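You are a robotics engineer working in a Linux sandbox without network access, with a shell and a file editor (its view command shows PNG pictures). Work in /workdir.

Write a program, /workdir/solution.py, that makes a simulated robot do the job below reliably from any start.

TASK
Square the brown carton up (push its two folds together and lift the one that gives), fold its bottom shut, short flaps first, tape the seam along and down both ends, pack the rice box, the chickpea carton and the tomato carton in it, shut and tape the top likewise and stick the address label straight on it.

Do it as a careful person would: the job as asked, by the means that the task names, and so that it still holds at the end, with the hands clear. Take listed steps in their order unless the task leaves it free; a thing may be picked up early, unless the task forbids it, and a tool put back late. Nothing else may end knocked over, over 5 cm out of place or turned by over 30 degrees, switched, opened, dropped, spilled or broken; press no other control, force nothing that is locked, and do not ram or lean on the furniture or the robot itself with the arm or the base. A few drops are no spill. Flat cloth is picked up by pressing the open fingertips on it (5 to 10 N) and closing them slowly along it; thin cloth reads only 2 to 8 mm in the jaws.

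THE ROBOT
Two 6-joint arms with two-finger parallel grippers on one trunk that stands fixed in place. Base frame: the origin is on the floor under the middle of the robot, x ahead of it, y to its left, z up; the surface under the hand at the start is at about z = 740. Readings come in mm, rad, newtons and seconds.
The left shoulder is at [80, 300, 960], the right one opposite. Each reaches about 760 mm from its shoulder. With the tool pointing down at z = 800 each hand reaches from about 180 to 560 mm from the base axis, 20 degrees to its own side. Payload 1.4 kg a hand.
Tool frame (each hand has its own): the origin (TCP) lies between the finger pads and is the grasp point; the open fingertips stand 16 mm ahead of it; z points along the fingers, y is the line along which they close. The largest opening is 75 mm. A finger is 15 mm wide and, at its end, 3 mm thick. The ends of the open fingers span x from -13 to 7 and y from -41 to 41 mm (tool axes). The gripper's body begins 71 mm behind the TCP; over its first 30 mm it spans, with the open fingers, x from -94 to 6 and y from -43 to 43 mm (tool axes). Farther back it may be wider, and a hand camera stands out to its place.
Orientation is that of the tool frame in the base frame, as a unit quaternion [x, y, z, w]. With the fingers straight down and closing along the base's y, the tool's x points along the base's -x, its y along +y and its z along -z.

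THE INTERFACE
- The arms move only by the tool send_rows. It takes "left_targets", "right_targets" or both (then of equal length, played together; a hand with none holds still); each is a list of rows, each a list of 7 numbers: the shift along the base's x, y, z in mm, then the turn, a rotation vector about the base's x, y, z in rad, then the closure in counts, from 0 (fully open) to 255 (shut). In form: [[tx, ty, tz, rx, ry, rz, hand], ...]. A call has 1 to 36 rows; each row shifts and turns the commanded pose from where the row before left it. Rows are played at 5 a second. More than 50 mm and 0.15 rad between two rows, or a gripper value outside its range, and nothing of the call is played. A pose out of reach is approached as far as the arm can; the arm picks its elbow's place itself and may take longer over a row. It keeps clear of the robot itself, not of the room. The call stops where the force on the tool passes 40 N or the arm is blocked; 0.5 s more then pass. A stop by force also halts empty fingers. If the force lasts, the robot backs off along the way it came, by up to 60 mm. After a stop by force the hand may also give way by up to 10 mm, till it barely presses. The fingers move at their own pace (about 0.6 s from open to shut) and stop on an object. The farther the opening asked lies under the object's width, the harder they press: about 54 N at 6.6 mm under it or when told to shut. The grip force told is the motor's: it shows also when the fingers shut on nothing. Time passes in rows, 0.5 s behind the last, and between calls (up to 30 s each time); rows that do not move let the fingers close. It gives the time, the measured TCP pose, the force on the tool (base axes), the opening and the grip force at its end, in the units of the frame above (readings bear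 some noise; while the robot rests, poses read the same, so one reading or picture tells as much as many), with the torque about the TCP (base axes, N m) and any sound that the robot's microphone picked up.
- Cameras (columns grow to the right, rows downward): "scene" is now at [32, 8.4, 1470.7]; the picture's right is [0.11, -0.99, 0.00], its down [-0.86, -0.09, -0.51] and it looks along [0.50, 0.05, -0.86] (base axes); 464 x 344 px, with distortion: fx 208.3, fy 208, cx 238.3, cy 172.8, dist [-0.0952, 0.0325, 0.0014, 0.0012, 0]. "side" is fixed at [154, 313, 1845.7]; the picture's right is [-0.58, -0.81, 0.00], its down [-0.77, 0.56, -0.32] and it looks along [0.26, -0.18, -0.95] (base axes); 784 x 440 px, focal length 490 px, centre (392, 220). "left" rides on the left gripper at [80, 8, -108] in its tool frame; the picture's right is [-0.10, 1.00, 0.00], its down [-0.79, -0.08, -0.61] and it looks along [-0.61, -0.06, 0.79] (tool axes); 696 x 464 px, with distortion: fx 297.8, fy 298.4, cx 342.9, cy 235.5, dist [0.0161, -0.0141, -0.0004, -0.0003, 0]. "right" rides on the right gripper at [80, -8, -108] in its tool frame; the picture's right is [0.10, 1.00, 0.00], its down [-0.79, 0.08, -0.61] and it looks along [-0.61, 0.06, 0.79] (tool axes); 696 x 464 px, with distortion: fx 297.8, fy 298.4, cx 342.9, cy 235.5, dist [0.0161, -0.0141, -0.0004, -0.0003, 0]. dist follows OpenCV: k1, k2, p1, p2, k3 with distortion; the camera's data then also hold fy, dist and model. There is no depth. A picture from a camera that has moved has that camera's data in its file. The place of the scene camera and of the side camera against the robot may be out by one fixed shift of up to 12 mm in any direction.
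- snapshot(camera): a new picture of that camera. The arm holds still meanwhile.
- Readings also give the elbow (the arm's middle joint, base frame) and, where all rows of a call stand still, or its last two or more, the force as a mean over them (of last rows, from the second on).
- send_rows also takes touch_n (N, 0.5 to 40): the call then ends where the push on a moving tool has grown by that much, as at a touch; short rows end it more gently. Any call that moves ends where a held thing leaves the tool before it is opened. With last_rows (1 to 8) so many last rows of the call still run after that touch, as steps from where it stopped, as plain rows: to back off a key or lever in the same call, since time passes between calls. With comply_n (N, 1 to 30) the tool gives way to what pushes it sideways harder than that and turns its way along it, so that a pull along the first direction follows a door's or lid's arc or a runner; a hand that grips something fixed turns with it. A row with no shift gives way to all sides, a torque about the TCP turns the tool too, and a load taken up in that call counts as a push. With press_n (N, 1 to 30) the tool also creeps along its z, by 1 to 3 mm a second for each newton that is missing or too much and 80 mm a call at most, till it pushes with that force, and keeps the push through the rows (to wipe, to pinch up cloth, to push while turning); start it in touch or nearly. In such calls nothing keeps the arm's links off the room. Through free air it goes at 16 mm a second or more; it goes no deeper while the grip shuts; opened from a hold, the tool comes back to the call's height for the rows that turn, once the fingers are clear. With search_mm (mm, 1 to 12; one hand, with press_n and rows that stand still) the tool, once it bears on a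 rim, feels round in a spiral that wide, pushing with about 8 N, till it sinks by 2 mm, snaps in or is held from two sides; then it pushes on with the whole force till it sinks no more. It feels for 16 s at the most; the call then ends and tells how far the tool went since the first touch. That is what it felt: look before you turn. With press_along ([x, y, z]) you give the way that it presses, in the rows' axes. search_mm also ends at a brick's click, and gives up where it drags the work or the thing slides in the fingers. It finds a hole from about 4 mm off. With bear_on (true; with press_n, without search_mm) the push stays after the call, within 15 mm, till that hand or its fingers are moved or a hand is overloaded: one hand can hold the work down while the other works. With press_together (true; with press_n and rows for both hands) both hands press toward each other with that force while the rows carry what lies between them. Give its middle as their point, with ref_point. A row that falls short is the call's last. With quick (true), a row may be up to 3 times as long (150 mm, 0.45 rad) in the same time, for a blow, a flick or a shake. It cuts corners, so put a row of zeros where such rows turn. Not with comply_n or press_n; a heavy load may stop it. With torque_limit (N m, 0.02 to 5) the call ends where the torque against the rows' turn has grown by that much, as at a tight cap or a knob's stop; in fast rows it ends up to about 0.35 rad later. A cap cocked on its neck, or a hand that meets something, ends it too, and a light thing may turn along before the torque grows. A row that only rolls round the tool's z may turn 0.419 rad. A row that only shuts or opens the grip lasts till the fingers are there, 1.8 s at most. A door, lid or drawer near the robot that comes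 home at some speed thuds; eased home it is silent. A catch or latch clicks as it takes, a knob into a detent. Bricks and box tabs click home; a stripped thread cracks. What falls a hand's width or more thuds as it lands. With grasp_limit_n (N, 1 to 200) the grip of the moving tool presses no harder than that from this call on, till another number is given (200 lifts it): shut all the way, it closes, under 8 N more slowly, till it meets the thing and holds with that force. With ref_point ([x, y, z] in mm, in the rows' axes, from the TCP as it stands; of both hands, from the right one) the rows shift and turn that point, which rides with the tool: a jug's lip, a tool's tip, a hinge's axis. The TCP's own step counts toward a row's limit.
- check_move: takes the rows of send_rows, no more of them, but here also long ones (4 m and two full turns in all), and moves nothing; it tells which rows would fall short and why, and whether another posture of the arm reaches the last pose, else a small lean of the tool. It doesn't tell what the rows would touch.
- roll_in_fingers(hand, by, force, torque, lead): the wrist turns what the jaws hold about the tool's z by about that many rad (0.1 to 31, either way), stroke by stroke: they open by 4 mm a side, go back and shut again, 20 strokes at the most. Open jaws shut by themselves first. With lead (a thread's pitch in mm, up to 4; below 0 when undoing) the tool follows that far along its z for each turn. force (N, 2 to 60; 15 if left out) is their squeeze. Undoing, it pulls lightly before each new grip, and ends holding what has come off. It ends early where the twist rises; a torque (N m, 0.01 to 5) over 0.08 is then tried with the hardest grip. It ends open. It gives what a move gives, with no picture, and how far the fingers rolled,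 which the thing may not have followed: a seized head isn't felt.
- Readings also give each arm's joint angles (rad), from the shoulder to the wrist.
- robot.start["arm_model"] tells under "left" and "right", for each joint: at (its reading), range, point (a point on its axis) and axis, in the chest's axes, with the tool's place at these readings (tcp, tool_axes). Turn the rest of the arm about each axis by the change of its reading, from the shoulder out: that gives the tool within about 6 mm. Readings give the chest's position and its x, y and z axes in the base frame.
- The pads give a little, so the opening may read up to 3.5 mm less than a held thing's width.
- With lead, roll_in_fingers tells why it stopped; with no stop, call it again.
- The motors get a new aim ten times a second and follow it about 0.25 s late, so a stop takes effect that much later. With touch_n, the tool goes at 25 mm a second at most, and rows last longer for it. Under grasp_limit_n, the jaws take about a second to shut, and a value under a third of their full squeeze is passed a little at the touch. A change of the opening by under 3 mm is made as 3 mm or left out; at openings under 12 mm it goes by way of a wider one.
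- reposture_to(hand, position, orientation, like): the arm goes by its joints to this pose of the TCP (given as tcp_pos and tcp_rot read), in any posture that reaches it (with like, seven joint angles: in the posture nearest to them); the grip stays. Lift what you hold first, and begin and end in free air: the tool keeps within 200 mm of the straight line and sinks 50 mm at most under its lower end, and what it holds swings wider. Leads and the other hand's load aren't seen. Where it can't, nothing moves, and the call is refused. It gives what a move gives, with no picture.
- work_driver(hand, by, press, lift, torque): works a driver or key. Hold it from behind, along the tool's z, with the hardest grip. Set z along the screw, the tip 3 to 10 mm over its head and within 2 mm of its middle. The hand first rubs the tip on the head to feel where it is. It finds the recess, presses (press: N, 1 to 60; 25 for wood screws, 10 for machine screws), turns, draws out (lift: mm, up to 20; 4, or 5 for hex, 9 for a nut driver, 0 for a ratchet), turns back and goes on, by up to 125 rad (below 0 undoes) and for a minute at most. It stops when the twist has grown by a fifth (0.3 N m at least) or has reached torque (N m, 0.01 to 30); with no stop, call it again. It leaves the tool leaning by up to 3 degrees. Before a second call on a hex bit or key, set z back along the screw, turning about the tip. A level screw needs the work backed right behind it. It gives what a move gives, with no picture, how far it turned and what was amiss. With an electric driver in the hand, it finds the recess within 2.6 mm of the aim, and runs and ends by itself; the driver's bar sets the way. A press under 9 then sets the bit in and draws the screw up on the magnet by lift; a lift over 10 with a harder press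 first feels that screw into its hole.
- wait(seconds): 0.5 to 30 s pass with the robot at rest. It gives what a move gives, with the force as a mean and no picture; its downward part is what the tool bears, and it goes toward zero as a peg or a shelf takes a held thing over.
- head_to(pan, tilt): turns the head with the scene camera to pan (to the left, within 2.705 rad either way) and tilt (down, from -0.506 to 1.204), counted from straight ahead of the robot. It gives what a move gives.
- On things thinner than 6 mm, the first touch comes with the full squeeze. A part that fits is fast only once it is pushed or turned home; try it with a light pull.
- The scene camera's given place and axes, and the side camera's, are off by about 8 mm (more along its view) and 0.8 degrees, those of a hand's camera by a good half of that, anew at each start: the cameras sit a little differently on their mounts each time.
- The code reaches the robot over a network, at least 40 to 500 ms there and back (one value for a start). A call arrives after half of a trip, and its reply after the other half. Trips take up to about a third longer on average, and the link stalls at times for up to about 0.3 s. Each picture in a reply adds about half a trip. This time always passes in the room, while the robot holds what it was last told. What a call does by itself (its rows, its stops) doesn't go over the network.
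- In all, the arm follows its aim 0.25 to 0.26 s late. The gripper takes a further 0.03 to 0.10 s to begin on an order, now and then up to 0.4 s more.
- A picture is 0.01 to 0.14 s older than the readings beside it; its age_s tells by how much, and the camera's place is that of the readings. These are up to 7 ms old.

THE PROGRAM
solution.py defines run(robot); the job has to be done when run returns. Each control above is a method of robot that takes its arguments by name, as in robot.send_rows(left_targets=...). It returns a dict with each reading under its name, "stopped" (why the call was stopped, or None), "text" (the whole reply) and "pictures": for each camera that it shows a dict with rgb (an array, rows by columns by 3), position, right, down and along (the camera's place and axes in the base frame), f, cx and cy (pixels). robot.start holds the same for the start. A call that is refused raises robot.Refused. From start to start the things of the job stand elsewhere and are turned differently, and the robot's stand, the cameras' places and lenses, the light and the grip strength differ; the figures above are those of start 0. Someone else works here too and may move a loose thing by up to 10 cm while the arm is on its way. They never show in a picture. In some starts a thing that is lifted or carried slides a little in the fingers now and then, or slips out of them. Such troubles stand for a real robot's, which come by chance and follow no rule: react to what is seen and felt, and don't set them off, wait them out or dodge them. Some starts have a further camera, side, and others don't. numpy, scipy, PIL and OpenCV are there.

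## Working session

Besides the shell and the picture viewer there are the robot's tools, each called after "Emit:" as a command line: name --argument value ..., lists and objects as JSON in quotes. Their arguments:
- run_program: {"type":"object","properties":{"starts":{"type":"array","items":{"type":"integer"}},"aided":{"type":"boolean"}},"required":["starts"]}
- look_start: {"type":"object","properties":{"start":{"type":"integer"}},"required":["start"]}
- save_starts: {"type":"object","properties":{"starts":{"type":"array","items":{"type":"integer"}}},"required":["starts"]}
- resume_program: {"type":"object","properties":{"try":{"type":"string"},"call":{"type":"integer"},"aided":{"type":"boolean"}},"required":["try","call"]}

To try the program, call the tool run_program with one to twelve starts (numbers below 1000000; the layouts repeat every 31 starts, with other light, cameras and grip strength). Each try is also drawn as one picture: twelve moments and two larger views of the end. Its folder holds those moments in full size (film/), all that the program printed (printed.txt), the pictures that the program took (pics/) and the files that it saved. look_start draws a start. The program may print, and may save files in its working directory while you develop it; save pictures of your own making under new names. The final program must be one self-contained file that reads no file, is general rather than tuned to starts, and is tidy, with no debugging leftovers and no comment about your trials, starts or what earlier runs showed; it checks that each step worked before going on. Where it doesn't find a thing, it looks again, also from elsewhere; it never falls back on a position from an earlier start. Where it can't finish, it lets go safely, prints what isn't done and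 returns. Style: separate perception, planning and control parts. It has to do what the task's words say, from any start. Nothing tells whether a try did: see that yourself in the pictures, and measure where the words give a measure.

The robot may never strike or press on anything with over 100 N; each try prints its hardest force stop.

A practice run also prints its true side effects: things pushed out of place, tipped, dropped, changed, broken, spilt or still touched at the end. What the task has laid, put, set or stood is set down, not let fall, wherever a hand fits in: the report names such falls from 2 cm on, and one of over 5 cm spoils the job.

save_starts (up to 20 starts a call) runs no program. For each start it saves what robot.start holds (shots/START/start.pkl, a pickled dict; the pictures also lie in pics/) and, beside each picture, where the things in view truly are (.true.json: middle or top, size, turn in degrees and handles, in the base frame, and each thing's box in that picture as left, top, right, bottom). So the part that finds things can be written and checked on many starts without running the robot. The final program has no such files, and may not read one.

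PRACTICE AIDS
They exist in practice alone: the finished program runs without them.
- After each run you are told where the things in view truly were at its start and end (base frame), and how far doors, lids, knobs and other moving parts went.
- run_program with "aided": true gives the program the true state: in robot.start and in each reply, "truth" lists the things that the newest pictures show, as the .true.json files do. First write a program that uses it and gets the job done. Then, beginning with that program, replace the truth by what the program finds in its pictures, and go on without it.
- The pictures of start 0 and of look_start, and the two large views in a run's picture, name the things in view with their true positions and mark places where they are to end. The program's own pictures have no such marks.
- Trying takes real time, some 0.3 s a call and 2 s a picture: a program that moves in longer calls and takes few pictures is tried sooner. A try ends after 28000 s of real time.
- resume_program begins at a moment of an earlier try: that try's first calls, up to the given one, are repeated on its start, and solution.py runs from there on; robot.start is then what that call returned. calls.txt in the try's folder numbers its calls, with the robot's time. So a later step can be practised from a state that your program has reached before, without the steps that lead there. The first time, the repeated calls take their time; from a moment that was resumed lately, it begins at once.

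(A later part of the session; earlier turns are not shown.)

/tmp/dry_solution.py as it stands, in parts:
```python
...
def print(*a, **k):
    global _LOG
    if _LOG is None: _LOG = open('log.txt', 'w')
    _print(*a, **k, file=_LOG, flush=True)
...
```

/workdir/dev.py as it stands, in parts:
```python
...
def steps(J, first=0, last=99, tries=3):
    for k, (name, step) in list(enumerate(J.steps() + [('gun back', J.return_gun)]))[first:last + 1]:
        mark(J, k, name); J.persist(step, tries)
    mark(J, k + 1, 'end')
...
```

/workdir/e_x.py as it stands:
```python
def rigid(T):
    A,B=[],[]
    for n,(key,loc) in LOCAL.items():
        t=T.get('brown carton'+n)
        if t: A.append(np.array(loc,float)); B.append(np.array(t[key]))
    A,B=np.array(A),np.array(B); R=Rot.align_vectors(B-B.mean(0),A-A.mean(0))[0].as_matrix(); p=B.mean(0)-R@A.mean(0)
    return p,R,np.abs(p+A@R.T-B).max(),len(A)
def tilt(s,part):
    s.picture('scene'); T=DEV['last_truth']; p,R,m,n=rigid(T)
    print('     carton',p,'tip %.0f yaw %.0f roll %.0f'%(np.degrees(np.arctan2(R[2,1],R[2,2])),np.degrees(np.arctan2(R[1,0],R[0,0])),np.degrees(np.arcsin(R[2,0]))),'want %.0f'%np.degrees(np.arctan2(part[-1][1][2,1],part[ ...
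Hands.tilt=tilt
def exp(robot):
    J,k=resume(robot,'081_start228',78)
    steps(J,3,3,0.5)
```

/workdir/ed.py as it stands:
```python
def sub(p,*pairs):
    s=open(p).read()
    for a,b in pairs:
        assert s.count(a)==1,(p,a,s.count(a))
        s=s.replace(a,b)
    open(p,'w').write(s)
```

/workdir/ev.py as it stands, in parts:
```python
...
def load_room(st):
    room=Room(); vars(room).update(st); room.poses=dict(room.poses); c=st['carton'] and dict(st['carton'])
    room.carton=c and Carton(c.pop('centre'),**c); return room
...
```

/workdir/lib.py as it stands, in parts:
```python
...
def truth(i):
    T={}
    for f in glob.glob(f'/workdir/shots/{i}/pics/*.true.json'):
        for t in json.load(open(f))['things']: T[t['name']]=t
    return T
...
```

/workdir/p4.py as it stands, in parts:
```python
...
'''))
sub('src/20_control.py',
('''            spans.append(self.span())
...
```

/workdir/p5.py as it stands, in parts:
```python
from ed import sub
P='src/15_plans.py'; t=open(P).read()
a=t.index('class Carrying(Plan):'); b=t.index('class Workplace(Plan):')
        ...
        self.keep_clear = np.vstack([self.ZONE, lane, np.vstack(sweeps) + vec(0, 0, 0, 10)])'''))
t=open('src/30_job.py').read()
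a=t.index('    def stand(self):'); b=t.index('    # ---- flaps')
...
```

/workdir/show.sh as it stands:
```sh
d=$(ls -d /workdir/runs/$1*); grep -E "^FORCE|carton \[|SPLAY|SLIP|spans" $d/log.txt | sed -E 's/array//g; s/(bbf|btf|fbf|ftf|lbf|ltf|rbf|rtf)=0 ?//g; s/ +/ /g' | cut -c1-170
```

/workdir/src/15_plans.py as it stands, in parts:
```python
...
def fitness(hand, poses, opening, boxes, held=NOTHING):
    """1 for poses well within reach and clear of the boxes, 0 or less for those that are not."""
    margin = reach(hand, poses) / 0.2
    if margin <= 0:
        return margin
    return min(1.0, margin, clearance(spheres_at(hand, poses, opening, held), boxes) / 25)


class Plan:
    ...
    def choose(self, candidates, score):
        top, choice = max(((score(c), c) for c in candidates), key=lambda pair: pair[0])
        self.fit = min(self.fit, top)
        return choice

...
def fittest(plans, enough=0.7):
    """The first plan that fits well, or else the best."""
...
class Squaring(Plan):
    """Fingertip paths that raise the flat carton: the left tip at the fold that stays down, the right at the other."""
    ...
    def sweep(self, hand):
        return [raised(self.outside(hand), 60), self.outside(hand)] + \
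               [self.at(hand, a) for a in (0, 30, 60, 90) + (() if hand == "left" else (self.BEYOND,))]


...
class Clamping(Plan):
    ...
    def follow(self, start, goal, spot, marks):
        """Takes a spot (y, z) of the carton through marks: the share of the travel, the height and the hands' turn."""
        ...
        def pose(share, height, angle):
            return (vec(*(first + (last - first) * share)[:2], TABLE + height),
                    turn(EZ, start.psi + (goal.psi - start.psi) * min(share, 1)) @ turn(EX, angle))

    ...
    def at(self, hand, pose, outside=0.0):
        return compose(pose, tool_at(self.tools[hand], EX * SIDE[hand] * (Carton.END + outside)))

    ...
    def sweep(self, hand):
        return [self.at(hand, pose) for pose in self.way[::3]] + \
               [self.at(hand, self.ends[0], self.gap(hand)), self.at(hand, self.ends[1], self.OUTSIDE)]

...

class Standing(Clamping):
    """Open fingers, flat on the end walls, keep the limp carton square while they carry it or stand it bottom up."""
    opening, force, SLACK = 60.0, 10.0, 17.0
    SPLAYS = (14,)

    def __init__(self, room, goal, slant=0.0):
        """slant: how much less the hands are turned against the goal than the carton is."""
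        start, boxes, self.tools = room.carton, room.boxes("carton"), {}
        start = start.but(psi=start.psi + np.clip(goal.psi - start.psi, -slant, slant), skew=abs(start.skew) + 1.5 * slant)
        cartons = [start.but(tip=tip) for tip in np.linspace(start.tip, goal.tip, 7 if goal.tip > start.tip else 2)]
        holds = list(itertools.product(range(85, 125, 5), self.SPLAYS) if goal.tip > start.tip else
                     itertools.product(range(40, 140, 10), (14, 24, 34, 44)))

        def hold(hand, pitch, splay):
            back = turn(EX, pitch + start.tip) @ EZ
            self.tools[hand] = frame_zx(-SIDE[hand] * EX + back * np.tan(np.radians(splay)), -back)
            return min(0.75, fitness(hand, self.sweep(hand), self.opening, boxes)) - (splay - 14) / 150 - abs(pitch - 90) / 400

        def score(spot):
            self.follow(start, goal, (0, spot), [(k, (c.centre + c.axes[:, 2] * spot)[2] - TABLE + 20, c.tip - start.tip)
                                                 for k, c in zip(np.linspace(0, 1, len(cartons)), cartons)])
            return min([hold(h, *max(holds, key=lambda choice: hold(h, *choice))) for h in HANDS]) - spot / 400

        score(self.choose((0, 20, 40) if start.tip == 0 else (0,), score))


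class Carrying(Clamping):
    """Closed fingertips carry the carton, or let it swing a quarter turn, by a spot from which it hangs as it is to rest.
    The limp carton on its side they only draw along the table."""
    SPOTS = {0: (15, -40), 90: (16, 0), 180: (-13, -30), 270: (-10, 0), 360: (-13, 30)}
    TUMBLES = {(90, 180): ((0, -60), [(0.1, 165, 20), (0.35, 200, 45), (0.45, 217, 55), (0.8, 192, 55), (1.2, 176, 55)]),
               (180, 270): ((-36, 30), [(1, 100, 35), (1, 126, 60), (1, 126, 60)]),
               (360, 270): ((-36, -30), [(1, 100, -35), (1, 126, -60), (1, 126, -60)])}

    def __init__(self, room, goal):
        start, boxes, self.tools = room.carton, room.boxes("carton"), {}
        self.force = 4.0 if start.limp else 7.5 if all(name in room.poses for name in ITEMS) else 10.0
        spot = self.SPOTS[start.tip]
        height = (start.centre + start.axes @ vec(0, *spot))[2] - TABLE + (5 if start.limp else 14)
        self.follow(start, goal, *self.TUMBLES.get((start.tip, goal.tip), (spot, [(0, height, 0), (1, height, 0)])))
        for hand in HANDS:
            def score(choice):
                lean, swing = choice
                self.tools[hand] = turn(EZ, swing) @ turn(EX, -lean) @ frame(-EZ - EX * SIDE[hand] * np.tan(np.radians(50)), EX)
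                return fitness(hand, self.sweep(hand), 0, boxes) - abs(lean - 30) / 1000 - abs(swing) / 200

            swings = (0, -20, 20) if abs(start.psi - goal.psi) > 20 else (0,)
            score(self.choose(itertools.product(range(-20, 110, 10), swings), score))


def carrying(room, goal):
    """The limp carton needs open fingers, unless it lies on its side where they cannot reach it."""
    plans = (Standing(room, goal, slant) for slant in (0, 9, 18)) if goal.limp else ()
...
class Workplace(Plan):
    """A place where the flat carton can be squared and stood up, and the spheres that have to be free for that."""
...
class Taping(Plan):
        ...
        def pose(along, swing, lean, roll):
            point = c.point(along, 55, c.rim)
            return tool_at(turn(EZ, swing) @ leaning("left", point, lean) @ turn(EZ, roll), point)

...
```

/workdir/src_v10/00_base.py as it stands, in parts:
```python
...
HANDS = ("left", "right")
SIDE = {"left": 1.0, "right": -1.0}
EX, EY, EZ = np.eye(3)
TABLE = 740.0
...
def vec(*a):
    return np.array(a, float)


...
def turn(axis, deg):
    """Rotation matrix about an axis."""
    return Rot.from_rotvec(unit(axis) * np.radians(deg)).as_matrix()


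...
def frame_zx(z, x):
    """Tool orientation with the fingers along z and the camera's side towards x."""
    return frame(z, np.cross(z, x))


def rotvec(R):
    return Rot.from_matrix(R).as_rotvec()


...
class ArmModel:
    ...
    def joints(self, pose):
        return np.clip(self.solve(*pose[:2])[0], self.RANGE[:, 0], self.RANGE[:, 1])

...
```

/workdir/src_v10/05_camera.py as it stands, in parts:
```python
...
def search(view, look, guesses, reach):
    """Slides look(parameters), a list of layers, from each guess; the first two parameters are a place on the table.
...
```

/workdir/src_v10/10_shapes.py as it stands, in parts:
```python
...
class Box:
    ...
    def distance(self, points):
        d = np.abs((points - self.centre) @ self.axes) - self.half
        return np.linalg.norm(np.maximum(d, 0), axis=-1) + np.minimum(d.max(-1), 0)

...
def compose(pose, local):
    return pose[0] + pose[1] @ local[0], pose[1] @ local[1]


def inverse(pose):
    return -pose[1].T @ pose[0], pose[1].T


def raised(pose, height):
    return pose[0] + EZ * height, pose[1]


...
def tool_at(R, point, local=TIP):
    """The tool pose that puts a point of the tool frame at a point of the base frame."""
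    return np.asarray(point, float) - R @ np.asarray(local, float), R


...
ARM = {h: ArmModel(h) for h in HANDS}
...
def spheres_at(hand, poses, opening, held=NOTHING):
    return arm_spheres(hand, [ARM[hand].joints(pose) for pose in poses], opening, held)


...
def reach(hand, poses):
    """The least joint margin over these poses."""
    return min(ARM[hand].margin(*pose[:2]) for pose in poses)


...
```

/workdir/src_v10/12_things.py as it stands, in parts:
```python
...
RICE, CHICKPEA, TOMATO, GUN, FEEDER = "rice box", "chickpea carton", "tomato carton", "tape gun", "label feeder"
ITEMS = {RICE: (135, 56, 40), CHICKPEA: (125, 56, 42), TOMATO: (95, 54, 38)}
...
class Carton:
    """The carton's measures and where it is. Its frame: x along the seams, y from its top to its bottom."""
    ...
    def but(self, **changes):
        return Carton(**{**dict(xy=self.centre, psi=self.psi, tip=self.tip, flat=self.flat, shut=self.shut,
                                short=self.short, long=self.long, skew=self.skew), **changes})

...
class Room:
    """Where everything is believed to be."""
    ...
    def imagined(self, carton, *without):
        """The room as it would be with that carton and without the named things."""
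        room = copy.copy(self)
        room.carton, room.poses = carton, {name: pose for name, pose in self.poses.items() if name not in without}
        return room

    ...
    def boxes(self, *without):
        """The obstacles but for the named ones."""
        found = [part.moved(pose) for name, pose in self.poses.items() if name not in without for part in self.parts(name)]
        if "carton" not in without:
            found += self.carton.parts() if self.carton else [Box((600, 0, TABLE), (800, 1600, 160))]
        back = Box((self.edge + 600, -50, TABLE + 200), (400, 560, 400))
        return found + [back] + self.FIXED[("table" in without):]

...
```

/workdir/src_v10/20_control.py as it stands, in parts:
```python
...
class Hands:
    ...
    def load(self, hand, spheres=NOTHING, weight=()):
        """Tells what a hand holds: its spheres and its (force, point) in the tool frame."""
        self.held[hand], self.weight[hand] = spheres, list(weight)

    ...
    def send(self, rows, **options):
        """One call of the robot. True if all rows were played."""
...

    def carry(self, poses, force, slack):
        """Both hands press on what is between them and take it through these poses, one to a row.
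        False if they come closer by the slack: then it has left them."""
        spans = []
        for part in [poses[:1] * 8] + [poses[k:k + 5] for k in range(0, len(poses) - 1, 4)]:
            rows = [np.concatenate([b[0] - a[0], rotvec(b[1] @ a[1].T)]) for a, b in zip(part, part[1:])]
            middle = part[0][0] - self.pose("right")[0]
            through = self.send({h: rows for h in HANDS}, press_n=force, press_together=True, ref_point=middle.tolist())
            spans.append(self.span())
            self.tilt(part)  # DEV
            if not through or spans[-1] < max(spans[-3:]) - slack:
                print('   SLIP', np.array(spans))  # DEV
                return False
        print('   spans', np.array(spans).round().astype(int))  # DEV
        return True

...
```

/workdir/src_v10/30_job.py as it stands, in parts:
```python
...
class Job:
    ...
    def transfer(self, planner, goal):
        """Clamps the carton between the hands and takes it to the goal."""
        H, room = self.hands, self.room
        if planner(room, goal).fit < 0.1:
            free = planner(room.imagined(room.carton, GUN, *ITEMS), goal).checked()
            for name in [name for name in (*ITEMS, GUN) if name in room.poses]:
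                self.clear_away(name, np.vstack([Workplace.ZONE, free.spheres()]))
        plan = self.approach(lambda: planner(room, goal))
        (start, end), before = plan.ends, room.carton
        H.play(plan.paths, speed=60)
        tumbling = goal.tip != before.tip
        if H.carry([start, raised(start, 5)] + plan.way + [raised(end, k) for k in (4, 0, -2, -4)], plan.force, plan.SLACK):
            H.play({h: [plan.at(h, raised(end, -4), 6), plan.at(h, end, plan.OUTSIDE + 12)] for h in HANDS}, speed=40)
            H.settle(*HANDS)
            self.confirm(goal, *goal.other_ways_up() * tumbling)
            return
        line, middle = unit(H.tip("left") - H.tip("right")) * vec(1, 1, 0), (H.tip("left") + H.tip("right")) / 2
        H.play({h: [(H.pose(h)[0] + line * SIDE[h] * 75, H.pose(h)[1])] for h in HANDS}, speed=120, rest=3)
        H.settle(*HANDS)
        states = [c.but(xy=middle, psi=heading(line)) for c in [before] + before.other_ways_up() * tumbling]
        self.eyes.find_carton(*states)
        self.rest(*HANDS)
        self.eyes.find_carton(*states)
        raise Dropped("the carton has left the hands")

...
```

```bash
cd /workdir; python3 - <<'P'
from ed import sub
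s=open('src/15_plans.py').read()
a=s.index('class Standing(Clamping):'); b=s.index('class Carrying(Clamping):')
s=s[:a]+'''class Standing(Clamping):
    """Open fingers, flat on the end walls, keep the limp carton square while they carry it or stand it bottom up."""
    opening, force, SLACK = 60.0, 10.0, 17.0
    DIP = 10.0  # pointing further down than this, they slide on the card

    def __init__(self, room, goal, slant=0.0):
        """slant: how much less the hands are turned against the goal than the carton is."""
        start, boxes, self.holds = room.carton, room.boxes("carton"), {}
        start = start.but(psi=start.psi + np.clip(goal.psi - start.psi, -slant, slant), skew=abs(start.skew) + 1.5 * slant)
        cartons = [start.but(tip=tip) for tip in np.linspace(start.tip, goal.tip, 7 if goal.tip > start.tip else 2)]
        holds = list(itertools.product(range(85, 125, 5), (14, 20)) if goal.tip > start.tip else
                     itertools.product(range(40, 140, 10), (14, 24, 34, 44)))

        def hold(hand, pitch, splay):
            self.holds[hand] = turn(EX, pitch + start.tip) @ EZ, splay
            return min(0.9, fitness(hand, self.sweep(hand), self.opening, boxes)) - (splay - 14) / 100 - abs(pitch - 90) / 400

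        def score(spot):
            self.follow(start, goal, spot, [(k, (c.centre + c.axes @ vec(0, *spot))[2] - TABLE + 20, c.tip - start.tip)
                                            for k, c in zip(np.linspace(0, 1, len(cartons)), cartons)])
            return min([hold(h, *max(holds, key=lambda choice: hold(h, *choice))) for h in HANDS]) - spot[0] / 100 - spot[1] / 300

        score(self.choose(((0, 0), (14, 0), (0, 20), (14, 20), (14, 40))[:2 if start.tip else 5], score))

    def tool(self, hand, pose):
        back, splay = self.holds[hand]
        sine = np.sin(np.radians(splay))
        sine /= max(1, -(pose[1] @ back)[2] * sine / np.sin(np.radians(self.DIP)))
        return frame_zx(-SIDE[hand] * EX * np.sqrt(1 - sine ** 2) + back * sine, -back)


'''+s[b:]
open('src/15_plans.py','w').write(s)
sub('src/15_plans.py',("return compose(pose, tool_at(self.tools[hand], EX * SIDE[hand] * (Carton.END + outside)))","return compose(pose, tool_at(self.tool(hand, pose), EX * SIDE[hand] * (Carton.END + outside)))"),
('''            score(self.choose(itertools.product(range(-20, 110, 10), swings), score))
''','''            score(self.choose(itertools.product(range(-20, 110, 10), swings), score))

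    def tool(self, hand, pose):
        return self.tools[hand]
'''))
sub('src/20_control.py',('''    def carry(self, poses, force, slack):
        """Both hands press on what is between them and take it through these poses, one to a row.
        False if they come closer by the slack: then it has left them."""
        spans = []
        for part in [poses[:1] * 8] + [poses[k:k + 5] for k in range(0, len(poses) - 1, 4)]:
            rows = [np.concatenate([b[0] - a[0], rotvec(b[1] @ a[1].T)]) for a, b in zip(part, part[1:])]
            middle = part[0][0] - self.pose("right")[0]
            through = self.send({h: rows for h in HANDS}, press_n=force, press_together=True, ref_point=middle.tolist())
''','''    def carry(self, poses, tool_for, force, slack):
        """Both hands press on what is between them and take it through these poses, one to a row.
        False if they come closer by the slack: then it has left them."""
        spans = []
        for part in [poses[:1] * 8] + [poses[k:k + 5] for k in range(0, len(poses) - 1, 4)]:
            rows = {}
            for h in HANDS:
                way = [compose(tool_for(h, pose), compose(inverse(tool_for(h, part[0])), part[0])) for pose in part]
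                rows[h] = [np.concatenate([b[0] - a[0], rotvec(b[1] @ a[1].T)]) for a, b in zip(way, way[1:])]
            middle = part[0][0] - self.pose("right")[0]
            through = self.send(rows, press_n=force, press_together=True, ref_point=middle.tolist())
'''))
sub('src/30_job.py',('''        if H.carry([start, raised(start, 5)] + plan.way + [raised(end, k) for k in (4, 0, -2, -4)], plan.force, plan.SLACK):
''','''        way = [start, raised(start, 5)] + plan.way + [raised(end, k) for k in (4, 0, -2, -4)]
        if H.carry(way, plan.at, plan.force, plan.SLACK):
'''))
P
sed -n '/^class Carton/,/^class Room/p' src/12_things.py | head -60
cat > t87.py <<'P'
exec(open('/workdir/ev.py').read())
import time
for d in sorted(glob.glob('runs/081*'))+sorted(glob.glob('runs/079*')):
    for f in sorted(glob.glob(d+'/state*.pkl')):
        st=pickle.load(open(f,'rb'))
        if st['k']==3:
            room=load_room(st['room']); w=st['workplace']; fl=Carton(w[0],w[2],flat=True); m=fl.centre+fl.left*Squaring.OUTSIDE
            goal=fl.but(flat=False,tip=90,xy=(min(m[0],max(435,room.edge+92)),m[1])); t=time.time()
            P=Standing(room,goal); e=P.ends[0][0]-room.carton.centre
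            print(d[5:],'%.2f'%P.fit,{h:(round(np.degrees(np.arctan2(-b[1],b[2]))),s) for h,(b,s) in P.holds.items()},e.round(),'reach',[round(reach(h,P.sweep(h)),2) for h in HANDS],'j4',[np.degrees([ARM[h].joints(p)[3] for p in P.sweep(h)]).round()[[0,3,5,7,-1]] for h in HANDS],'%.1fs'%(time.time()-t))
P
python3 t87.py
```

```text
class Carton:
    """The carton's measures and where it is. Its frame: x along the seams, y from its top to its bottom."""
    LENGTH, WIDTH, BOARD, FLAP = 240.0, 170.0, 3.5, 85.0
    SHORT_HINGE, LONG_HINGE, END = 47.0, 50.5, 123.5

    SPREAD, CREASED, BENT, FOLDED = -48.0, 92.0, 40.0, 50.0  # the angles to which flaps spring back

    def __init__(self, xy, psi, tip=0, flat=False, shut=0, short=0.0, long=(0.0, 0.0), skew=0.0):
        """psi: heading of its x. tip: 0, 180 or 360 on a side, 90 bottom up, 270 upright. shut: how many ends are taped.
        short, long: how far the upper flaps are folded in, of the long ones the near one first.
        skew: how far the end walls are out of square, as they can be till a flap is folded."""
        self.psi, self.tip, self.flat, self.shut, self.short, self.long = psi, tip, flat, shut, short, long
        self.limp = not (flat or shut or short)
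        self.skew = skew * self.limp
        self.folded, self.open = min(long) > 0, (tip, shut) in ((90, 0), (270, 1))
        self.left = turn(EZ, psi)[:, 0]
        self.ahead = np.cross(self.left, EZ)
        self.axes = turn(EZ, psi) @ turn(EX, tip)
        flaps = [self.BOARD / 2 if shut > k else 68.0 if self.folded and shut == k else self.FLAP for k in (0, 1)]
        bottom, top = self.LONG_HINGE + vec(*flaps)
        if flat:
            self.local = Box((-self.WIDTH / 2, 0, 0), (self.LENGTH + self.WIDTH, bottom + top, 14))
        else:
            self.local = Box((0, (bottom - top) / 2, 0),
                             (self.LENGTH + 2 * self.BOARD, bottom + top, self.WIDTH + 2 * self.BOARD))
        self.centre = vec(xy[0], xy[1], TABLE - np.min(self.local.corners() @ self.axes[2]))
        self.pose = self.centre, self.axes
        self.box = self.local.moved(self.pose)
        self.rim = self.centre[2] + self.LONG_HINGE + self.BOARD / 2  # the upper face when it stands shut

    def but(self, **changes):
        return Carton(**{**dict(xy=self.centre, psi=self.psi, tip=self.tip, flat=self.flat, shut=self.shut,
                                short=self.short, long=self.long, skew=self.skew), **changes})

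    def taped(self):
        return self.but(shut=1 if self.tip == 90 else 2, short=0.0, long=(0.0, 0.0))

    def untaped(self):
        return self.but(shut=0 if self.tip == 90 else 1, short=self.CREASED, long=(self.FOLDED,) * 2)

    def other_ways_up(self):
        return [self.but(tip=tip) for tip in ((90, 180, 270, 360) if self.shut else (0, 90)) if tip != self.tip]

    def with_long_flap(self, away, angle):
        return self.but(long=(self.long[0], angle) if away > 0 else (angle, self.long[1]))

    def distance(self, other):
        """How far a corner lies at most from that of the carton in another place."""
        return np.linalg.norm(self.box.corners() - other.box.corners(), axis=1).max()

    def point(self, left, ahead, height):
        """A point by its offsets from the carton's middle and its height in the base frame."""
        return self.centre * vec(1, 1, 0) + self.left * left + self.ahead * ahead + EZ * height

    def offsets(self, point):
        """How far a point lies to the left of the middle of the upper face, ahead of it and over it."""
        d = point - self.point(0, 0, self.rim)
        return vec(d @ self.left, d @ self.ahead, d[2])

    def parts(self):
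081_start227 -0.16 {'left': (100, 20), 'right': (110, 20)} [0. 0. 0.] reach [np.float64(-0.02), np.float64(0.14)] j4 [array([-88.,  -5.,  32., -83.,  65.]), array([-76.,  -5.,  37., -59.,  72.])] 0.3s
081_start228 0.60 {'left': (100, 20), 'right': (105, 20)} [0. 0. 0.] reach [np.float64(0.14), np.float64(0.14)] j4 [array([-72.,   3.,  37., -68.,  67.]), array([-74., -10.,  32., -66.,  71.])] 0.4s
081_start229 0.45 {'left': (100, 20), 'right': (110, 20)} [-14.   1.   0.] reach [np.float64(0.14), np.float64(0.14)] j4 [array([-74.,   6.,  40., -69.,  69.]), array([-74.,  -6.,  39., -62.,  76.])] 0.4s
081_start231 -0.10 {'left': (90, 20), 'right': (110, 14)} [0. 0. 0.] reach [np.float64(-0.01), np.float64(0.14)] j4 [array([-88.,  -8.,  28., -88.,  59.]), array([-72., -12.,  34., -56.,  74.])] 0.4s
081_start232 0.55 {'left': (95, 20), 'right': (100, 20)} [ 0.  0. 20.] reach [np.float64(0.14), np.float64(0.14)] j4 [array([-78.,  -4.,  32., -77.,  66.]), array([-75.,  -9.,  32., -69.,  70.])] 0.4s
081_start233 0.30 {'left': (95, 20), 'right': (120, 20)} [0. 0. 0.] reach [np.float64(0.07), np.float64(0.14)] j4 [array([-82.,   8.,  36., -74.,  61.]), array([-79., -15.,  38., -63.,  78.])] 0.3s
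081_start234 0.44 {'left': (115, 20), 'right': (110, 14)} [-14.   1.   0.] reach [np.float64(0.14), np.float64(0.14)] j4 [array([-37.,  40.,  60., -22.,  79.]), array([-79., -15.,  34., -65.,  76.])] 0.4s
081_start236 0.24 {'left': (110, 20), 'right': (110, 20)} [-14.   1.  20.] reach [np.float64(0.14), np.float64(0.14)] j4 [array([-56.,  26.,  54., -45.,  79.]), array([-75.,  -4.,  41., -61.,  79.])] 0.4s
081_start237 -0.02 {'left': (115, 20), 'right': (90, 14)} [ 0.  0. 20.] reach [np.float64(0.03), np.float64(0.14)] j4 [array([65., 86., 77., 84., 81.]), array([-69., -39.,  -4., -74.,  62.])] 0.3s
081_start249 -0.33 {'left': (90, 20), 'right': (110, 14)} [-14.   1.   0.] reach [np.float64(-0.03), np.float64(0.13)] j4 [array([-88.,  -8.,  30., -88.,  61.]), array([-73., -10.,  37., -56.,  76.])] 0.4s
081_start255 0.25 {'left': (110, 20), 'right': (105, 20)} [-14.   0.  20.] reach [np.float64(0.14), np.float64(0.14)] j4 [array([-57.,  24.,  53., -47.,  79.]), array([-76.,  -7.,  37., -66.,  75.])] 0.4s
081_start261 0.55 {'left': (95, 20), 'right': (100, 20)} [ 0.  0. 20.] reach [np.float64(0.14), np.float64(0.14)] j4 [array([-79.,  -6.,  32., -78.,  66.]), array([-74.,  -7.,  32., -68.,  70.])] 0.4s
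079_start219 0.62 {'left': (95, 20), 'right': (100, 20)} [0. 0. 0.] reach [np.float64(0.14), np.float64(0.14)] j4 [array([-78.,  -2.,  33., -76.,  63.]), array([-79., -18.,  25., -75.,  67.])] 0.4s
079_start220 0.51 {'left': (115, 20), 'right': (100, 20)} [0. 0. 0.] reach [np.float64(0.14), np.float64(0.14)] j4 [array([-44.,  30.,  55., -33.,  77.]), array([-78., -17.,  25., -73.,  67.])] 0.4s
079_start221 0.53 {'left': (120, 20), 'right': (110, 20)} [0. 0. 0.] reach [np.float64(0.14), np.float64(0.14)] j4 [array([-45.,  32.,  56., -29.,  78.]), array([-77., -10.,  34., -61.,  72.])] 0.4s
079_start222 0.58 {'left': (115, 20), 'right': (105, 14)} [0. 0. 0.] reach [np.float64(0.14), np.float64(0.14)] j4 [array([-32.,  44.,  59., -15.,  77.]), array([-78., -21.,  25., -69.,  71.])] 0.4s
079_start223 0.60 {'left': (105, 20), 'right': (110, 14)} [0. 0. 0.] reach [np.float64(0.14), np.float64(0.14)] j4 [array([-59.,  20.,  46., -49.,  71.]), array([-67., -10.,  35., -52.,  74.])] 0.4s
079_start224 0.60 {'left': (105, 20), 'right': (105, 20)} [0. 0. 0.] reach [np.float64(0.14), np.float64(0.14)] j4 [array([-76.,   3.,  38., -69.,  69.]), array([-79.,  -9.,  32., -63.,  69.])] 0.4s
079_start225 0.62 {'left': (95, 20), 'right': (100, 20)} [0. 0. 0.] reach [np.float64(0.14), np.float64(0.14)] j4 [array([-78.,  -1.,  33., -76.,  63.]), array([-79., -18.,  25., -74.,  67.])] 0.4s
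079_start226 0.62 {'left': (95, 20), 'right': (100, 20)} [0. 0. 0.] reach [np.float64(0.14), np.float64(0.14)] j4 [array([-78.,  -1.,  33., -76.,  63.]), array([-78., -18.,  25., -74.,  67.])] 0.4s
079_start235 0.44 {'left': (105, 20), 'right': (115, 20)} [ 0.  0. 20.] reach [np.float64(0.13), np.float64(0.14)] j4 [array([-76.,   9.,  36., -64.,  62.]), array([-76.,  -2.,  44., -57.,  78.])] 0.4s
079_start238 0.60 {'left': (95, 20), 'right': (105, 20)} [0. 0. 0.] reach [np.float64(0.14), np.float64(0.14)] j4 [array([-78.,  -1.,  33., -76.,  63.]), array([-75., -13.,  30., -66.,  71.])] 0.4s
```

```bash
cd /workdir; sed -i 's/range(85, 125, 5), (14, 20))/range(85, 125, 5), (14, 20, 26))/' src/15_plans.py; python3 t87.py | cut -c1-90 | head -12; python3 - <<'P'
s=open('e_x.py').read()
s=s.replace("steps(J,3,3,0.5)","steps(J,3,4,0.5)")
open('e_y.py','w').write(s)
P
cat src/*.py dev.py e_y.py > solution.py
```

```text
081_start227 -0.16 {'left': (100, 20), 'right': (110, 20)} [0. 0. 0.] reach [np.float64(-0
081_start228 0.60 {'left': (100, 20), 'right': (105, 20)} [0. 0. 0.] reach [np.float64(0.1
081_start229 0.45 {'left': (100, 20), 'right': (110, 20)} [-14.   1.   0.] reach [np.float
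081_start231 -0.10 {'left': (90, 20), 'right': (110, 14)} [0. 0. 0.] reach [np.float64(-0.
081_start232 0.55 {'left': (95, 20), 'right': (100, 20)} [ 0.  0. 20.] reach [np.float64(0
081_start233 0.30 {'left': (95, 20), 'right': (120, 20)} [0. 0. 0.] reach [np.float64(0.07
081_start234 0.44 {'left': (115, 20), 'right': (110, 14)} [-14.   1.   0.] reach [np.float
081_start236 0.40 {'left': (105, 26), 'right': (110, 20)} [-14.   1.   0.] reach [np.float
081_start237 0.09 {'left': (110, 26), 'right': (90, 14)} [-14.  -1.  20.] reach [np.float6
081_start249 -0.23 {'left': (90, 26), 'right': (110, 14)} [ 0.  0. 20.] reach [np.float64(
081_start255 0.40 {'left': (105, 26), 'right': (105, 20)} [-14.   0.   0.] reach [np.float
081_start261 0.55 {'left': (95, 20), 'right': (100, 20)} [ 0.  0. 20.] reach [np.float64(0
```

Emit:
resume_program --try "081_start228" --call 78 --aided true

```text
start 228: the program ran to its end; ended at 219 s after 36 calls; force stops 0; side effects: none; picture: runs/087_start228/film.png
truly, at the start (base frame, mm): brown carton middle [470.0, 98.0, 742.0], turned -111.0 degrees; rice box middle [381.0, 443.0, 760.0], turned -113.0 degrees; brown carton inside top [428.0, 114.0, 828.0], turned -111.0 degrees; chickpea carton middle [451.0, 305.0, 761.0], turned -19.0 degrees; tomato carton middle [362.0, -436.0, 759.0], turned -179.0 degrees; address label middle [592.0, 394.0, 815.0], turned -65.0 degrees; brown carton back bottom flap middle [322.0, -28.0, 752.0], turned to 0.0 degrees (shut 90.0, open 0.0); brown carton right bottom flap middle [313.0, -62.0, 745.0], turned to -0.0 degrees (shut 90.0, open 0.0); brown carton back wall middle [410.0, -61.0, 752.0], turned to 178.0 degrees (shut 90.0, open 0.0); brown carton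 left bottom flap middle [398.0, 163.0, 749.0], turned to 0.0 degrees (shut 90.0, open 0.0); brown carton front bottom flap middle [382.0, 131.0, 742.0], turned to 0.0 degrees (shut 90.0, open 0.0); brown carton back top flap middle [498.0, -94.0, 752.0], turned to 0.0 degrees (shut 90.0, open 0.0); brown carton left wall middle [482.0, 131.0, 749.0], turned to 2.0 degrees (shut 90.0, open 0.0); brown carton front top flap middle [557.0, 66.0, 742.0], turned to 0.0 degrees (shut 90.0, open 0.0); brown carton left top flap middle [566.0, 100.0, 749.0], turned to 0.0 degrees (shut 90.0, open 0.0); red tape gun middle [493.0, -269.0, 769.0], turned -7.0 degrees
truly, at the end (base frame, mm): brown carton middle [347.0, -5.0, 876.0], turned -87.0 degrees; rice box middle [381.0, 443.0, 760.0], turned -113.0 degrees; brown carton inside top [434.0, -1.0, 921.0], turned -87.0 degrees; chickpea carton middle [522.0, 539.0, 761.0], turned -13.0 degrees; tomato carton middle [362.0, -436.0, 759.0], turned -179.0 degrees; address label middle [592.0, 394.0, 815.0], turned -65.0 degrees; brown carton right bottom flap middle [440.0, -86.0, 909.0], turned to 109.2 degrees (shut 90.0, open 0.0); brown carton left bottom flap middle [429.0, 76.0, 909.0], turned to 109.1 degrees (shut 90.0, open 0.0); brown carton back bottom flap middle [522.0, -4.0, 970.0], turned to -1.3 degrees (shut 90.0, open 0.0); brown carton right wall middle [440.0, -126.0, 876.0], turned to 87.6 degrees (shut 90.0, open 0.0); brown carton left wall middle [429.0, 117.0, 876.0], turned to 87.6 degrees (shut 90.0, open 0.0); brown carton front bottom flap middle [347.0, -5.0, 970.0], turned to -1.2 degrees (shut 90.0, open 0.0); brown carton back wall middle [521.0, -4.0, 876.0], turned to 92.4 degrees (shut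 90.0, open 0.0); brown carton left top flap middle [429.0, 117.0, 787.0], turned to 0.0 degrees (shut 90.0, open 0.0); brown carton back top flap middle [521.0, -4.0, 783.0], turned to 0.4 degrees (shut 90.0, open 0.0); brown carton front top flap middle [348.0, -5.0, 783.0], turned to 0.4 degrees (shut 90.0, open 0.0)
truly, parts that move: brown carton back bottom flap turns from 90 (shut) to 0 (open) degrees: 0 at the start, -1.5 to 0 on the way, -1.3 at the end; brown carton right bottom flap turns from 90 (shut) to 0 (open) degrees: -0 at the start, -0 to 172 on the way, 109.2 at the end; brown carton back wall turns from 90 (shut) to 0 (open) degrees: 178 at the start, 89.8 to 178 on the way, 92.4 at the end; brown carton left bottom flap turns from 90 (shut) to 0 (open) degrees: 0 at the start, 0 to 172 on the way, 109.1 at the end; brown carton front bottom flap turns from 90 (shut) to 0 (open) degrees: 0 at the start, -1.2 to 0.1 on the way, -1.2 at the end; brown carton back top flap turns from 90 (shut) to 0 (open) degrees: 0 at the start, 0 to 0.4 on the way, 0.4 at the end; brown carton left wall turns from 90 (shut) to 0 (open) degrees: 2 at the start, 2 to 90.3 on the way, 87.6 at the end; brown carton front top flap turns from 90 (shut) to 0 (open) degrees: 0 at the start, 0 to 0.4 on the way, 0.4 at the end
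```

```bash
cd /workdir; ./show.sh 087; grep -A30 "step 4" runs/087*/log.txt | cut -c1-200; grep leant runs/087*/log.txt
```

```text
 carton [470.4 15. 828.6] tip 0 yaw 90 roll 0 want 0 h 828.0 miss 1 12 [([117.2, -3.5, 1.2]), ([-121.3, 2.8, 2. ])] bw=90 lw=90 rw=89
 carton [471.8 14.5 855.5] tip 5 yaw 90 roll 0 want 5 h 859.0 miss 1 12 [([116.8, -3.3, 1.7]), ([-121.2, 3.3, 1.6])] bw=89 lw=90 rw=90
 carton [462.6 11.1 890.8] tip 25 yaw 90 roll 0 want 25 h 896.0 miss 2 11 [([117.4, -3. , 2.2]), ([-120.6, 2.4, -0.5])] bw=91 lw=88 rw=88
 carton [450.8 8.3 917.1] tip 45 yaw 90 roll -1 want 45 h 918.0 miss 3 11 [([116.9, -2.8, 1.4]), ([-120.1, 0.5, -3.5])] bw=92 lw=87 rw=87
 carton [443.2 4.9 922. ] tip 65 yaw 91 roll -1 want 65 h 919.0 miss 4 11 [([117.4, -2.6, 1.4]), ([-119.3, -1.8, -4.9])] bw=93 lw=86 rw=86
 carton [438.5 1.8 908.3] tip 84 yaw 92 roll -1 want 85 h 902.0 miss 5 11 [([117.5, -3. , 0.9]), ([-119.2, -6.1, -7.2])] bw=94 lw=85 rw=85
 carton [437.1 1.1 883.6] tip 90 yaw 93 roll -2 want 90 h 876.0 miss 5 11 [([117.5, -3.3, 1.2]), ([-118.9, -7.3, -7.7])] bw=94 lw=85 rw=85
 carton [437. 1.1 880.1] tip 90 yaw 93 roll -2 want 90 h 872.0 miss 5 11 [([117.6, -3.6, 1.1]), ([-118.9, -7.1, -7.3])] bw=94 lw=85 rw=85
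 spans [239 238 238 237 237 237 237 237]
=== MARK 100 step 4 fold the short bottom flaps t 185
    plan Creasing 1.0
101 t193.7 | l [412 182 959] e[-1.2 1.7 -2.2] r[0 1 0] F[0 0 1] o54.2 
102 t195.1 | l [430 158 987] e[0.2 0.8 -1.1] r[0 1 0] F[1 0 1] o54.2 
103 t203.2 | r [446 -170 968] e[0. -1.5 -1.4] r[0 0 0] F[-2 0 -1] o54.0 
104 t204.3 | r [443 -153 987] e[0.1 -0.3 -3. ] r[0 0 0] F[3 0 -1] o54.0 
105 picture scene
   moved=False tip 90 [438.3   2. ] 93.0 skew 1  (5696 0.80 0.86) (5696 0.80 0.86) ERR [2.9 0.4] 1.1 miss 3 bbf=0 btf=0 bw=92 fbf=0 lbf=0 ltf=0 lw=87 rbf=0 rtf=0 rw=87
106 t209.4 | l [431 98 885] e[2.6 -7.7 4.5] r[-2 -1 -1] F[-1 -1 2] o54.0 | r [439 -93 885] e[1.1 8.9 5. ] r[2 -1 1] F[0 3 2] o54.0 
107 t211.0 | l [430 127 878] e[3.5 -12.6 -0.6] r[-4 -1 -1] F[-1 -3 0] o54.2 
108 picture scene
   peek [ 4.4 -2.8] 2.1 tilt 90 bbf=-1 btf=0 bw=92 fbf=-1 lbf=172 ltf=0 lw=88 rbf=158 rtf=0 rw=88
109 t212.5 | l [431 98 885] e[-0.1 -4.8 0.7] r[-1 -1 -1] F[1 -2 0] o54.2 
110 t214.2 | r [441 -121 878] e[1.5 14.4 0.2] r[4 -1 1] F[-1 3 3] o54.0 
111 picture scene
   peek [-12.8  -1.6] 0.9 tilt 90 bbf=-1 btf=0 bw=95 fbf=-1 lbf=158 ltf=0 lw=84 rbf=172 rtf=0 rw=84
112 t215.6 | r [439 -93 885] e[1.3 3.5 2.4] r[1 -1 0] F[-2 2 -1] o54.0 
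113 t218.2 | l [431 123 1040] e[-2.9 1.6 -2.3] r[0 0 0] F[0 1 -1] o54.2 | r [442 -117 1040] e[-1.3 -1.5 -0. ] r[0 0 0] F[-1 0 -1] o54.0 
114 picture scene
   C=0 tip 90 [437.2  -4.8] 91.9   (5622 0.86 0.78) ERR [3.  0.2] -0.1 miss 3 bbf=-1 btf=0 bw=92 fbf=-1 lbf=109 ltf=0 lw=87 rbf=109 rtf=0 rw=87
=== MARK 114 step 5 end t 218
```

```bash
cd /workdir; cat > t88.py <<'P'
exec(open('/workdir/ev.py').read())
for run in ('081_start227','081_start231','081_start249','081_start237'):
    for f in sorted(glob.glob('runs/'+run+'/state*.pkl')):
        st=pickle.load(open(f,'rb'))
        if st['k']==3:
            room=load_room(st['room']); w=st['workplace']; fl=Carton(w[0],w[2],flat=True); m=fl.centre+fl.left*Squaring.OUTSIDE
            goal=fl.but(flat=False,tip=90,xy=(min(m[0],max(435,room.edge+92)),m[1])); c=room.carton
            print(run,c.centre,round(c.psi,1),round(c.skew),'side',m,'goal',goal.centre,{n[:4]:p[0][:2].round() for n,p in room.poses.items()},'wp',round(Workplace(room,m[:2],w[2]).fit,2),[round(Standing(room,goal,s).fit,2) for s in (0,4,9)],round(Standing(room.imagined(c,GUN,*ITEMS),goal).fit,2))
            P=Standing(room,goal); B=room.boxes('carton')
            for s in (14,26):
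                out=''
                for pitch in (90,100,110,120):
                    P.holds['left']=turn(EX,pitch)@EZ,s; sw=P.sweep('left'); S=spheres_at('left',sw,60)
                    D=np.array([(b.distance(S[...,:3])-S[...,3]).min(-1) for b in B]); k=np.unravel_index(D.argmin(),D.shape)
                    out+=' | p%d reach %.2f clear %.0f box%d@%d'%(pitch,reach('left',sw),D.min(),*k)
                print('  ',s,out)
P
python3 t88.py
```

```text
081_start227 [405.8  25.4 828.5] 91.8 11 side [420.   0. 747.] goal [420.    0.  875.5] {'labe': array([539., 322.]), 'rice': array([389., 402.]), 'chic': array([284., 284.]), 'toma': array([ 357., -500.]), 'tape': array([ 431., -632.])} wp -0.14 [np.float64(-0.16), np.float64(-0.02), np.float64(-0.02)] -0.16
   14  | p90 reach -0.23 clear -21 box1@8 | p100 reach 0.06 clear -27 box1@8 | p110 reach 0.08 clear -25 box1@8 | p120 reach 0.10 clear -20 box1@8
   26  | p90 reach -0.39 clear -21 box1@8 | p100 reach -0.10 clear -27 box1@8 | p110 reach 0.14 clear -25 box1@8 | p120 reach 0.14 clear -20 box1@8
081_start231 [459.7  20.5 828.5] 87.3 13 side [455.   0. 747.] goal [435.    0.  875.5] {'labe': array([538., 340.]), 'rice': array([415., 458.]), 'chic': array([366., 314.]), 'toma': array([ 378., -483.]), 'tape': array([ 447., -621.])} wp -0.13 [np.float64(-0.1), np.float64(-0.13), np.float64(-0.13)] -0.1
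   14  | p90 reach 0.02 clear -20 box1@8 | p100 reach 0.04 clear -26 box1@8 | p110 reach 0.06 clear -30 box1@8 | p120 reach 0.09 clear -32 box1@8
   26  | p90 reach -0.08 clear -20 box1@8 | p100 reach 0.14 clear -26 box1@8 | p110 reach 0.14 clear -30 box1@8 | p120 reach 0.13 clear -32 box1@8
081_start249 [467.9  15.  828.5] 87.0 12 side [472.   0. 747.] goal [435.    0.  875.5] {'labe': array([552., 351.]), 'rice': array([423., 444.]), 'chic': array([280., 345.]), 'toma': array([ 343., -441.]), 'tape': array([ 456., -594.])} wp -0.24 [np.float64(-0.23), np.float64(-0.13), np.float64(-0.13)] -0.23
   14  | p90 reach 0.04 clear -18 box1@8 | p100 reach 0.04 clear -25 box1@8 | p110 reach 0.07 clear -29 box1@8 | p120 reach 0.07 clear -31 box1@8
   26  | p90 reach -0.01 clear -18 box1@8 | p100 reach 0.14 clear -25 box1@8 | p110 reach 0.14 clear -29 box1@8 | p120 reach 0.07 clear -31 box1@8
081_start237 [475.9 187.7 828.5] 95.4 40 side [472.   0. 747.] goal [435.    0.  875.5] {'labe': array([656., 221.]), 'rice': array([383., 345.]), 'toma': array([ 335., -531.]), 'chic': array([558., 358.]), 'tape': array([ 461., -608.])} wp -0.07 [np.float64(0.09), np.float64(-0.0), np.float64(-0.14)] 0.42
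   14  | p90 reach -0.87 clear -71 box9@7 | p100 reach -0.66 clear -20 box9@7 | p110 reach -0.48 clear -7 box2@0 | p120 reach -0.35 clear -3 box2@7
   26  | p90 reach -0.65 clear -34 box9@7 | p100 reach 0.05 clear 16 box2@7 | p110 reach 0.09 clear 18 box2@7 | p120 reach -0.03 clear 14 box2@7
```

```bash
cd /workdir; sed -i 's/DIP = 10.0 /DIP = 11.0 /' src/15_plans.py; sed -n '/^def true_room/,/^def /p' lib.py | head -14; cat > t89.py <<'P'
from lib import *
import sys,time,re
E=np.array(eval(re.search(r'EDGES = np.array\((.*)\)\n',open('dev.py').read()).group(1)))
for i in map(int,sys.argv[1:]):
    T=truth(i); room=Room()
    for n,k in [(n,n) for n in ITEMS]+[(GUN,'red tape gun'),(FEEDER,'address label')]:
        if k in T: room.poses[n]=np.array(T[k]['centre']),turn(EZ,T[k]['yaw'])
    t=T['brown carton back wall']; f=T.get('brown carton') or t
    room.carton=Carton(T['brown carton front top flap']['centre'][:2]-np.array([94,0]),90,flat=True); room.edge=float(E[i][2]); t0=time.time()
    W=fittest((Workplace(room,*p) for p in Workplace.PLACES),0.5); r=room.imagined(W.side,GUN,*ITEMS)
    print(i,room.poses[FEEDER][0][:2],int(room.edge),'fit %.2f'%W.fit,W.side.centre[:2],W.side.psi,'stand',W.standing.centre[0],[round(float(Standing(r.imagined(W.side.but(psi=W.side.psi+d,xy=W.side.centre+EY*y)),W.standing).fit),2) for d,y in ((0,0),(-4,20),(4,20))],'%.0fs'%(time.time()-t0),flush=True)
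P
(OMP_NUM_THREADS=1 python3 t89.py $(seq 0 15) > /tmp/a1 2>&1 & OMP_NUM_THREADS=1 python3 t89.py $(seq 16 30) > /tmp/a2 2>&1; wait; cat /tmp/a1 /tmp/a2)
```

```text
def true_room(T):
    room=Room()
    for n in ITEMS:
        room.poses[n]=(np.array(T[n]['centre']),turn(EZ,T[n]['yaw']))
    if 'red tape gun' in T: room.poses[GUN]=(np.array(T['red tape gun']['centre']),turn(EZ,T['red tape gun']['yaw']))
    l=T['address label']; Rl=turn(EZ,l['yaw']); room.poses[FEEDER]=(np.array(l['centre']),Rl)
    room.carton=Carton(T['brown carton']['centre'],T['brown carton']['yaw']+180,flat=True)
    room.edge=min(room.parts(n)[0].moved(room.poses[n]).corners()[:,0].min() for n in ITEMS)
    return room
0 [545. 368.] 235 fit 0.79 [380.   0.] 90 stand 380.0 [0.6, 0.38, 0.61] 4s
1 [552. 356.] 228 fit 0.51 [400.   0.] 90 stand 400.0 [0.39, 0.33, 0.39] 4s
2 [528. 469.] 284 fit 0.82 [472.   0.] 90 stand 435.0 [0.63, 0.64, 0.64] 2s
3 [583. 406.] 332 fit 0.82 [472.   0.] 90 stand 435.0 [0.63, 0.59, 0.64] 2s
4 [570. 358.] 288 fit 0.69 [420.   0.] 90 stand 420.0 [0.53, 0.53, 0.53] 4s
5 [659. 227.] 276 fit 0.82 [472.   0.] 90 stand 435.0 [0.63, 0.64, 0.64] 2s
6 [680. 339.] 320 fit 0.82 [472.   0.] 90 stand 435.0 [0.63, 0.64, 0.64] 2s
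7 [583. 266.] 280 fit 0.77 [455.   0.] 90 stand 435.0 [0.63, 0.31, 0.64] 3s
8 [649. 341.] 324 fit 0.82 [472.   0.] 90 stand 435.0 [0.63, 0.64, 0.64] 2s
9 [689. 317.] 300 fit 0.82 [472.   0.] 90 stand 435.0 [0.63, 0.64, 0.64] 2s
10 [538. 325.] 228 fit 0.69 [380.   0.] 90 stand 380.0 [0.53, 0.38, 0.53] 4s
11 [592. 394.] 268 fit 0.82 [472.   0.] 90 stand 435.0 [0.63, 0.64, 0.64] 2s
12 [608. 245.] 296 fit 0.74 [472.   0.] 90 stand 435.0 [0.63, 0.5, 0.64] 2s
13 [734. 218.] 378 fit 0.82 [472.   0.] 90 stand 470.0 [0.63, 0.64, 0.64] 2s
14 [542. 345.] 276 fit 0.75 [380.   0.] 90 stand 380.0 [0.58, 0.38, 0.58] 4s
15 [584. 454.] 284 fit 0.82 [472.   0.] 90 stand 435.0 [0.63, 0.64, 0.64] 2s
16 [577. 229.] 228 fit 0.50 [440.   0.] 90 stand 435.0 [0.62, 0.62, 0.63] 3s
17 [618. 220.] 270 fit 0.82 [472.   0.] 90 stand 435.0 [0.63, 0.64, 0.64] 2s
18 [504. 272.] 288 fit 0.80 [380.  25.] 95 stand 380.0 [0.62, 0.56, 0.57] 7s
19 [570. 258.] 272 fit 0.62 [440.   0.] 90 stand 435.0 [0.62, 0.48, 0.63] 3s
20 [658. 221.] 268 fit 0.82 [472.   0.] 90 stand 435.0 [0.63, 0.64, 0.64] 2s
21 [635. 267.] 268 fit 0.82 [472.   0.] 90 stand 435.0 [0.63, 0.64, 0.64] 2s
22 [674. 339.] 336 fit 0.82 [472.   0.] 90 stand 435.0 [0.63, 0.64, 0.64] 2s
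23 [639. 257.] 304 fit 0.82 [472.   0.] 90 stand 435.0 [0.63, 0.64, 0.64] 2s
24 [606. 314.] 270 fit 0.82 [472.   0.] 90 stand 435.0 [0.63, 0.5, 0.64] 2s
25 [520. 308.] 240 fit 0.79 [400.  25.] 95 stand 400.0 [0.6, 0.57, 0.62] 6s
26 [564. 332.] 232 fit 0.79 [400.   0.] 90 stand 400.0 [0.6, 0.54, 0.62] 4s
27 [571. 268.] 276 fit 0.63 [440.   0.] 90 stand 435.0 [0.48, 0.43, 0.52] 3s
28 [669. 275.] 328 fit 0.82 [472.   0.] 90 stand 435.0 [0.63, 0.64, 0.64] 2s
29 [620. 358.] 328 fit 0.82 [472.   0.] 90 stand 435.0 [0.63, 0.64, 0.64] 2s
30 [629. 171.] 284 fit 0.82 [472.   0.] 90 stand 435.0 [0.63, 0.64, 0.64] 2s
```

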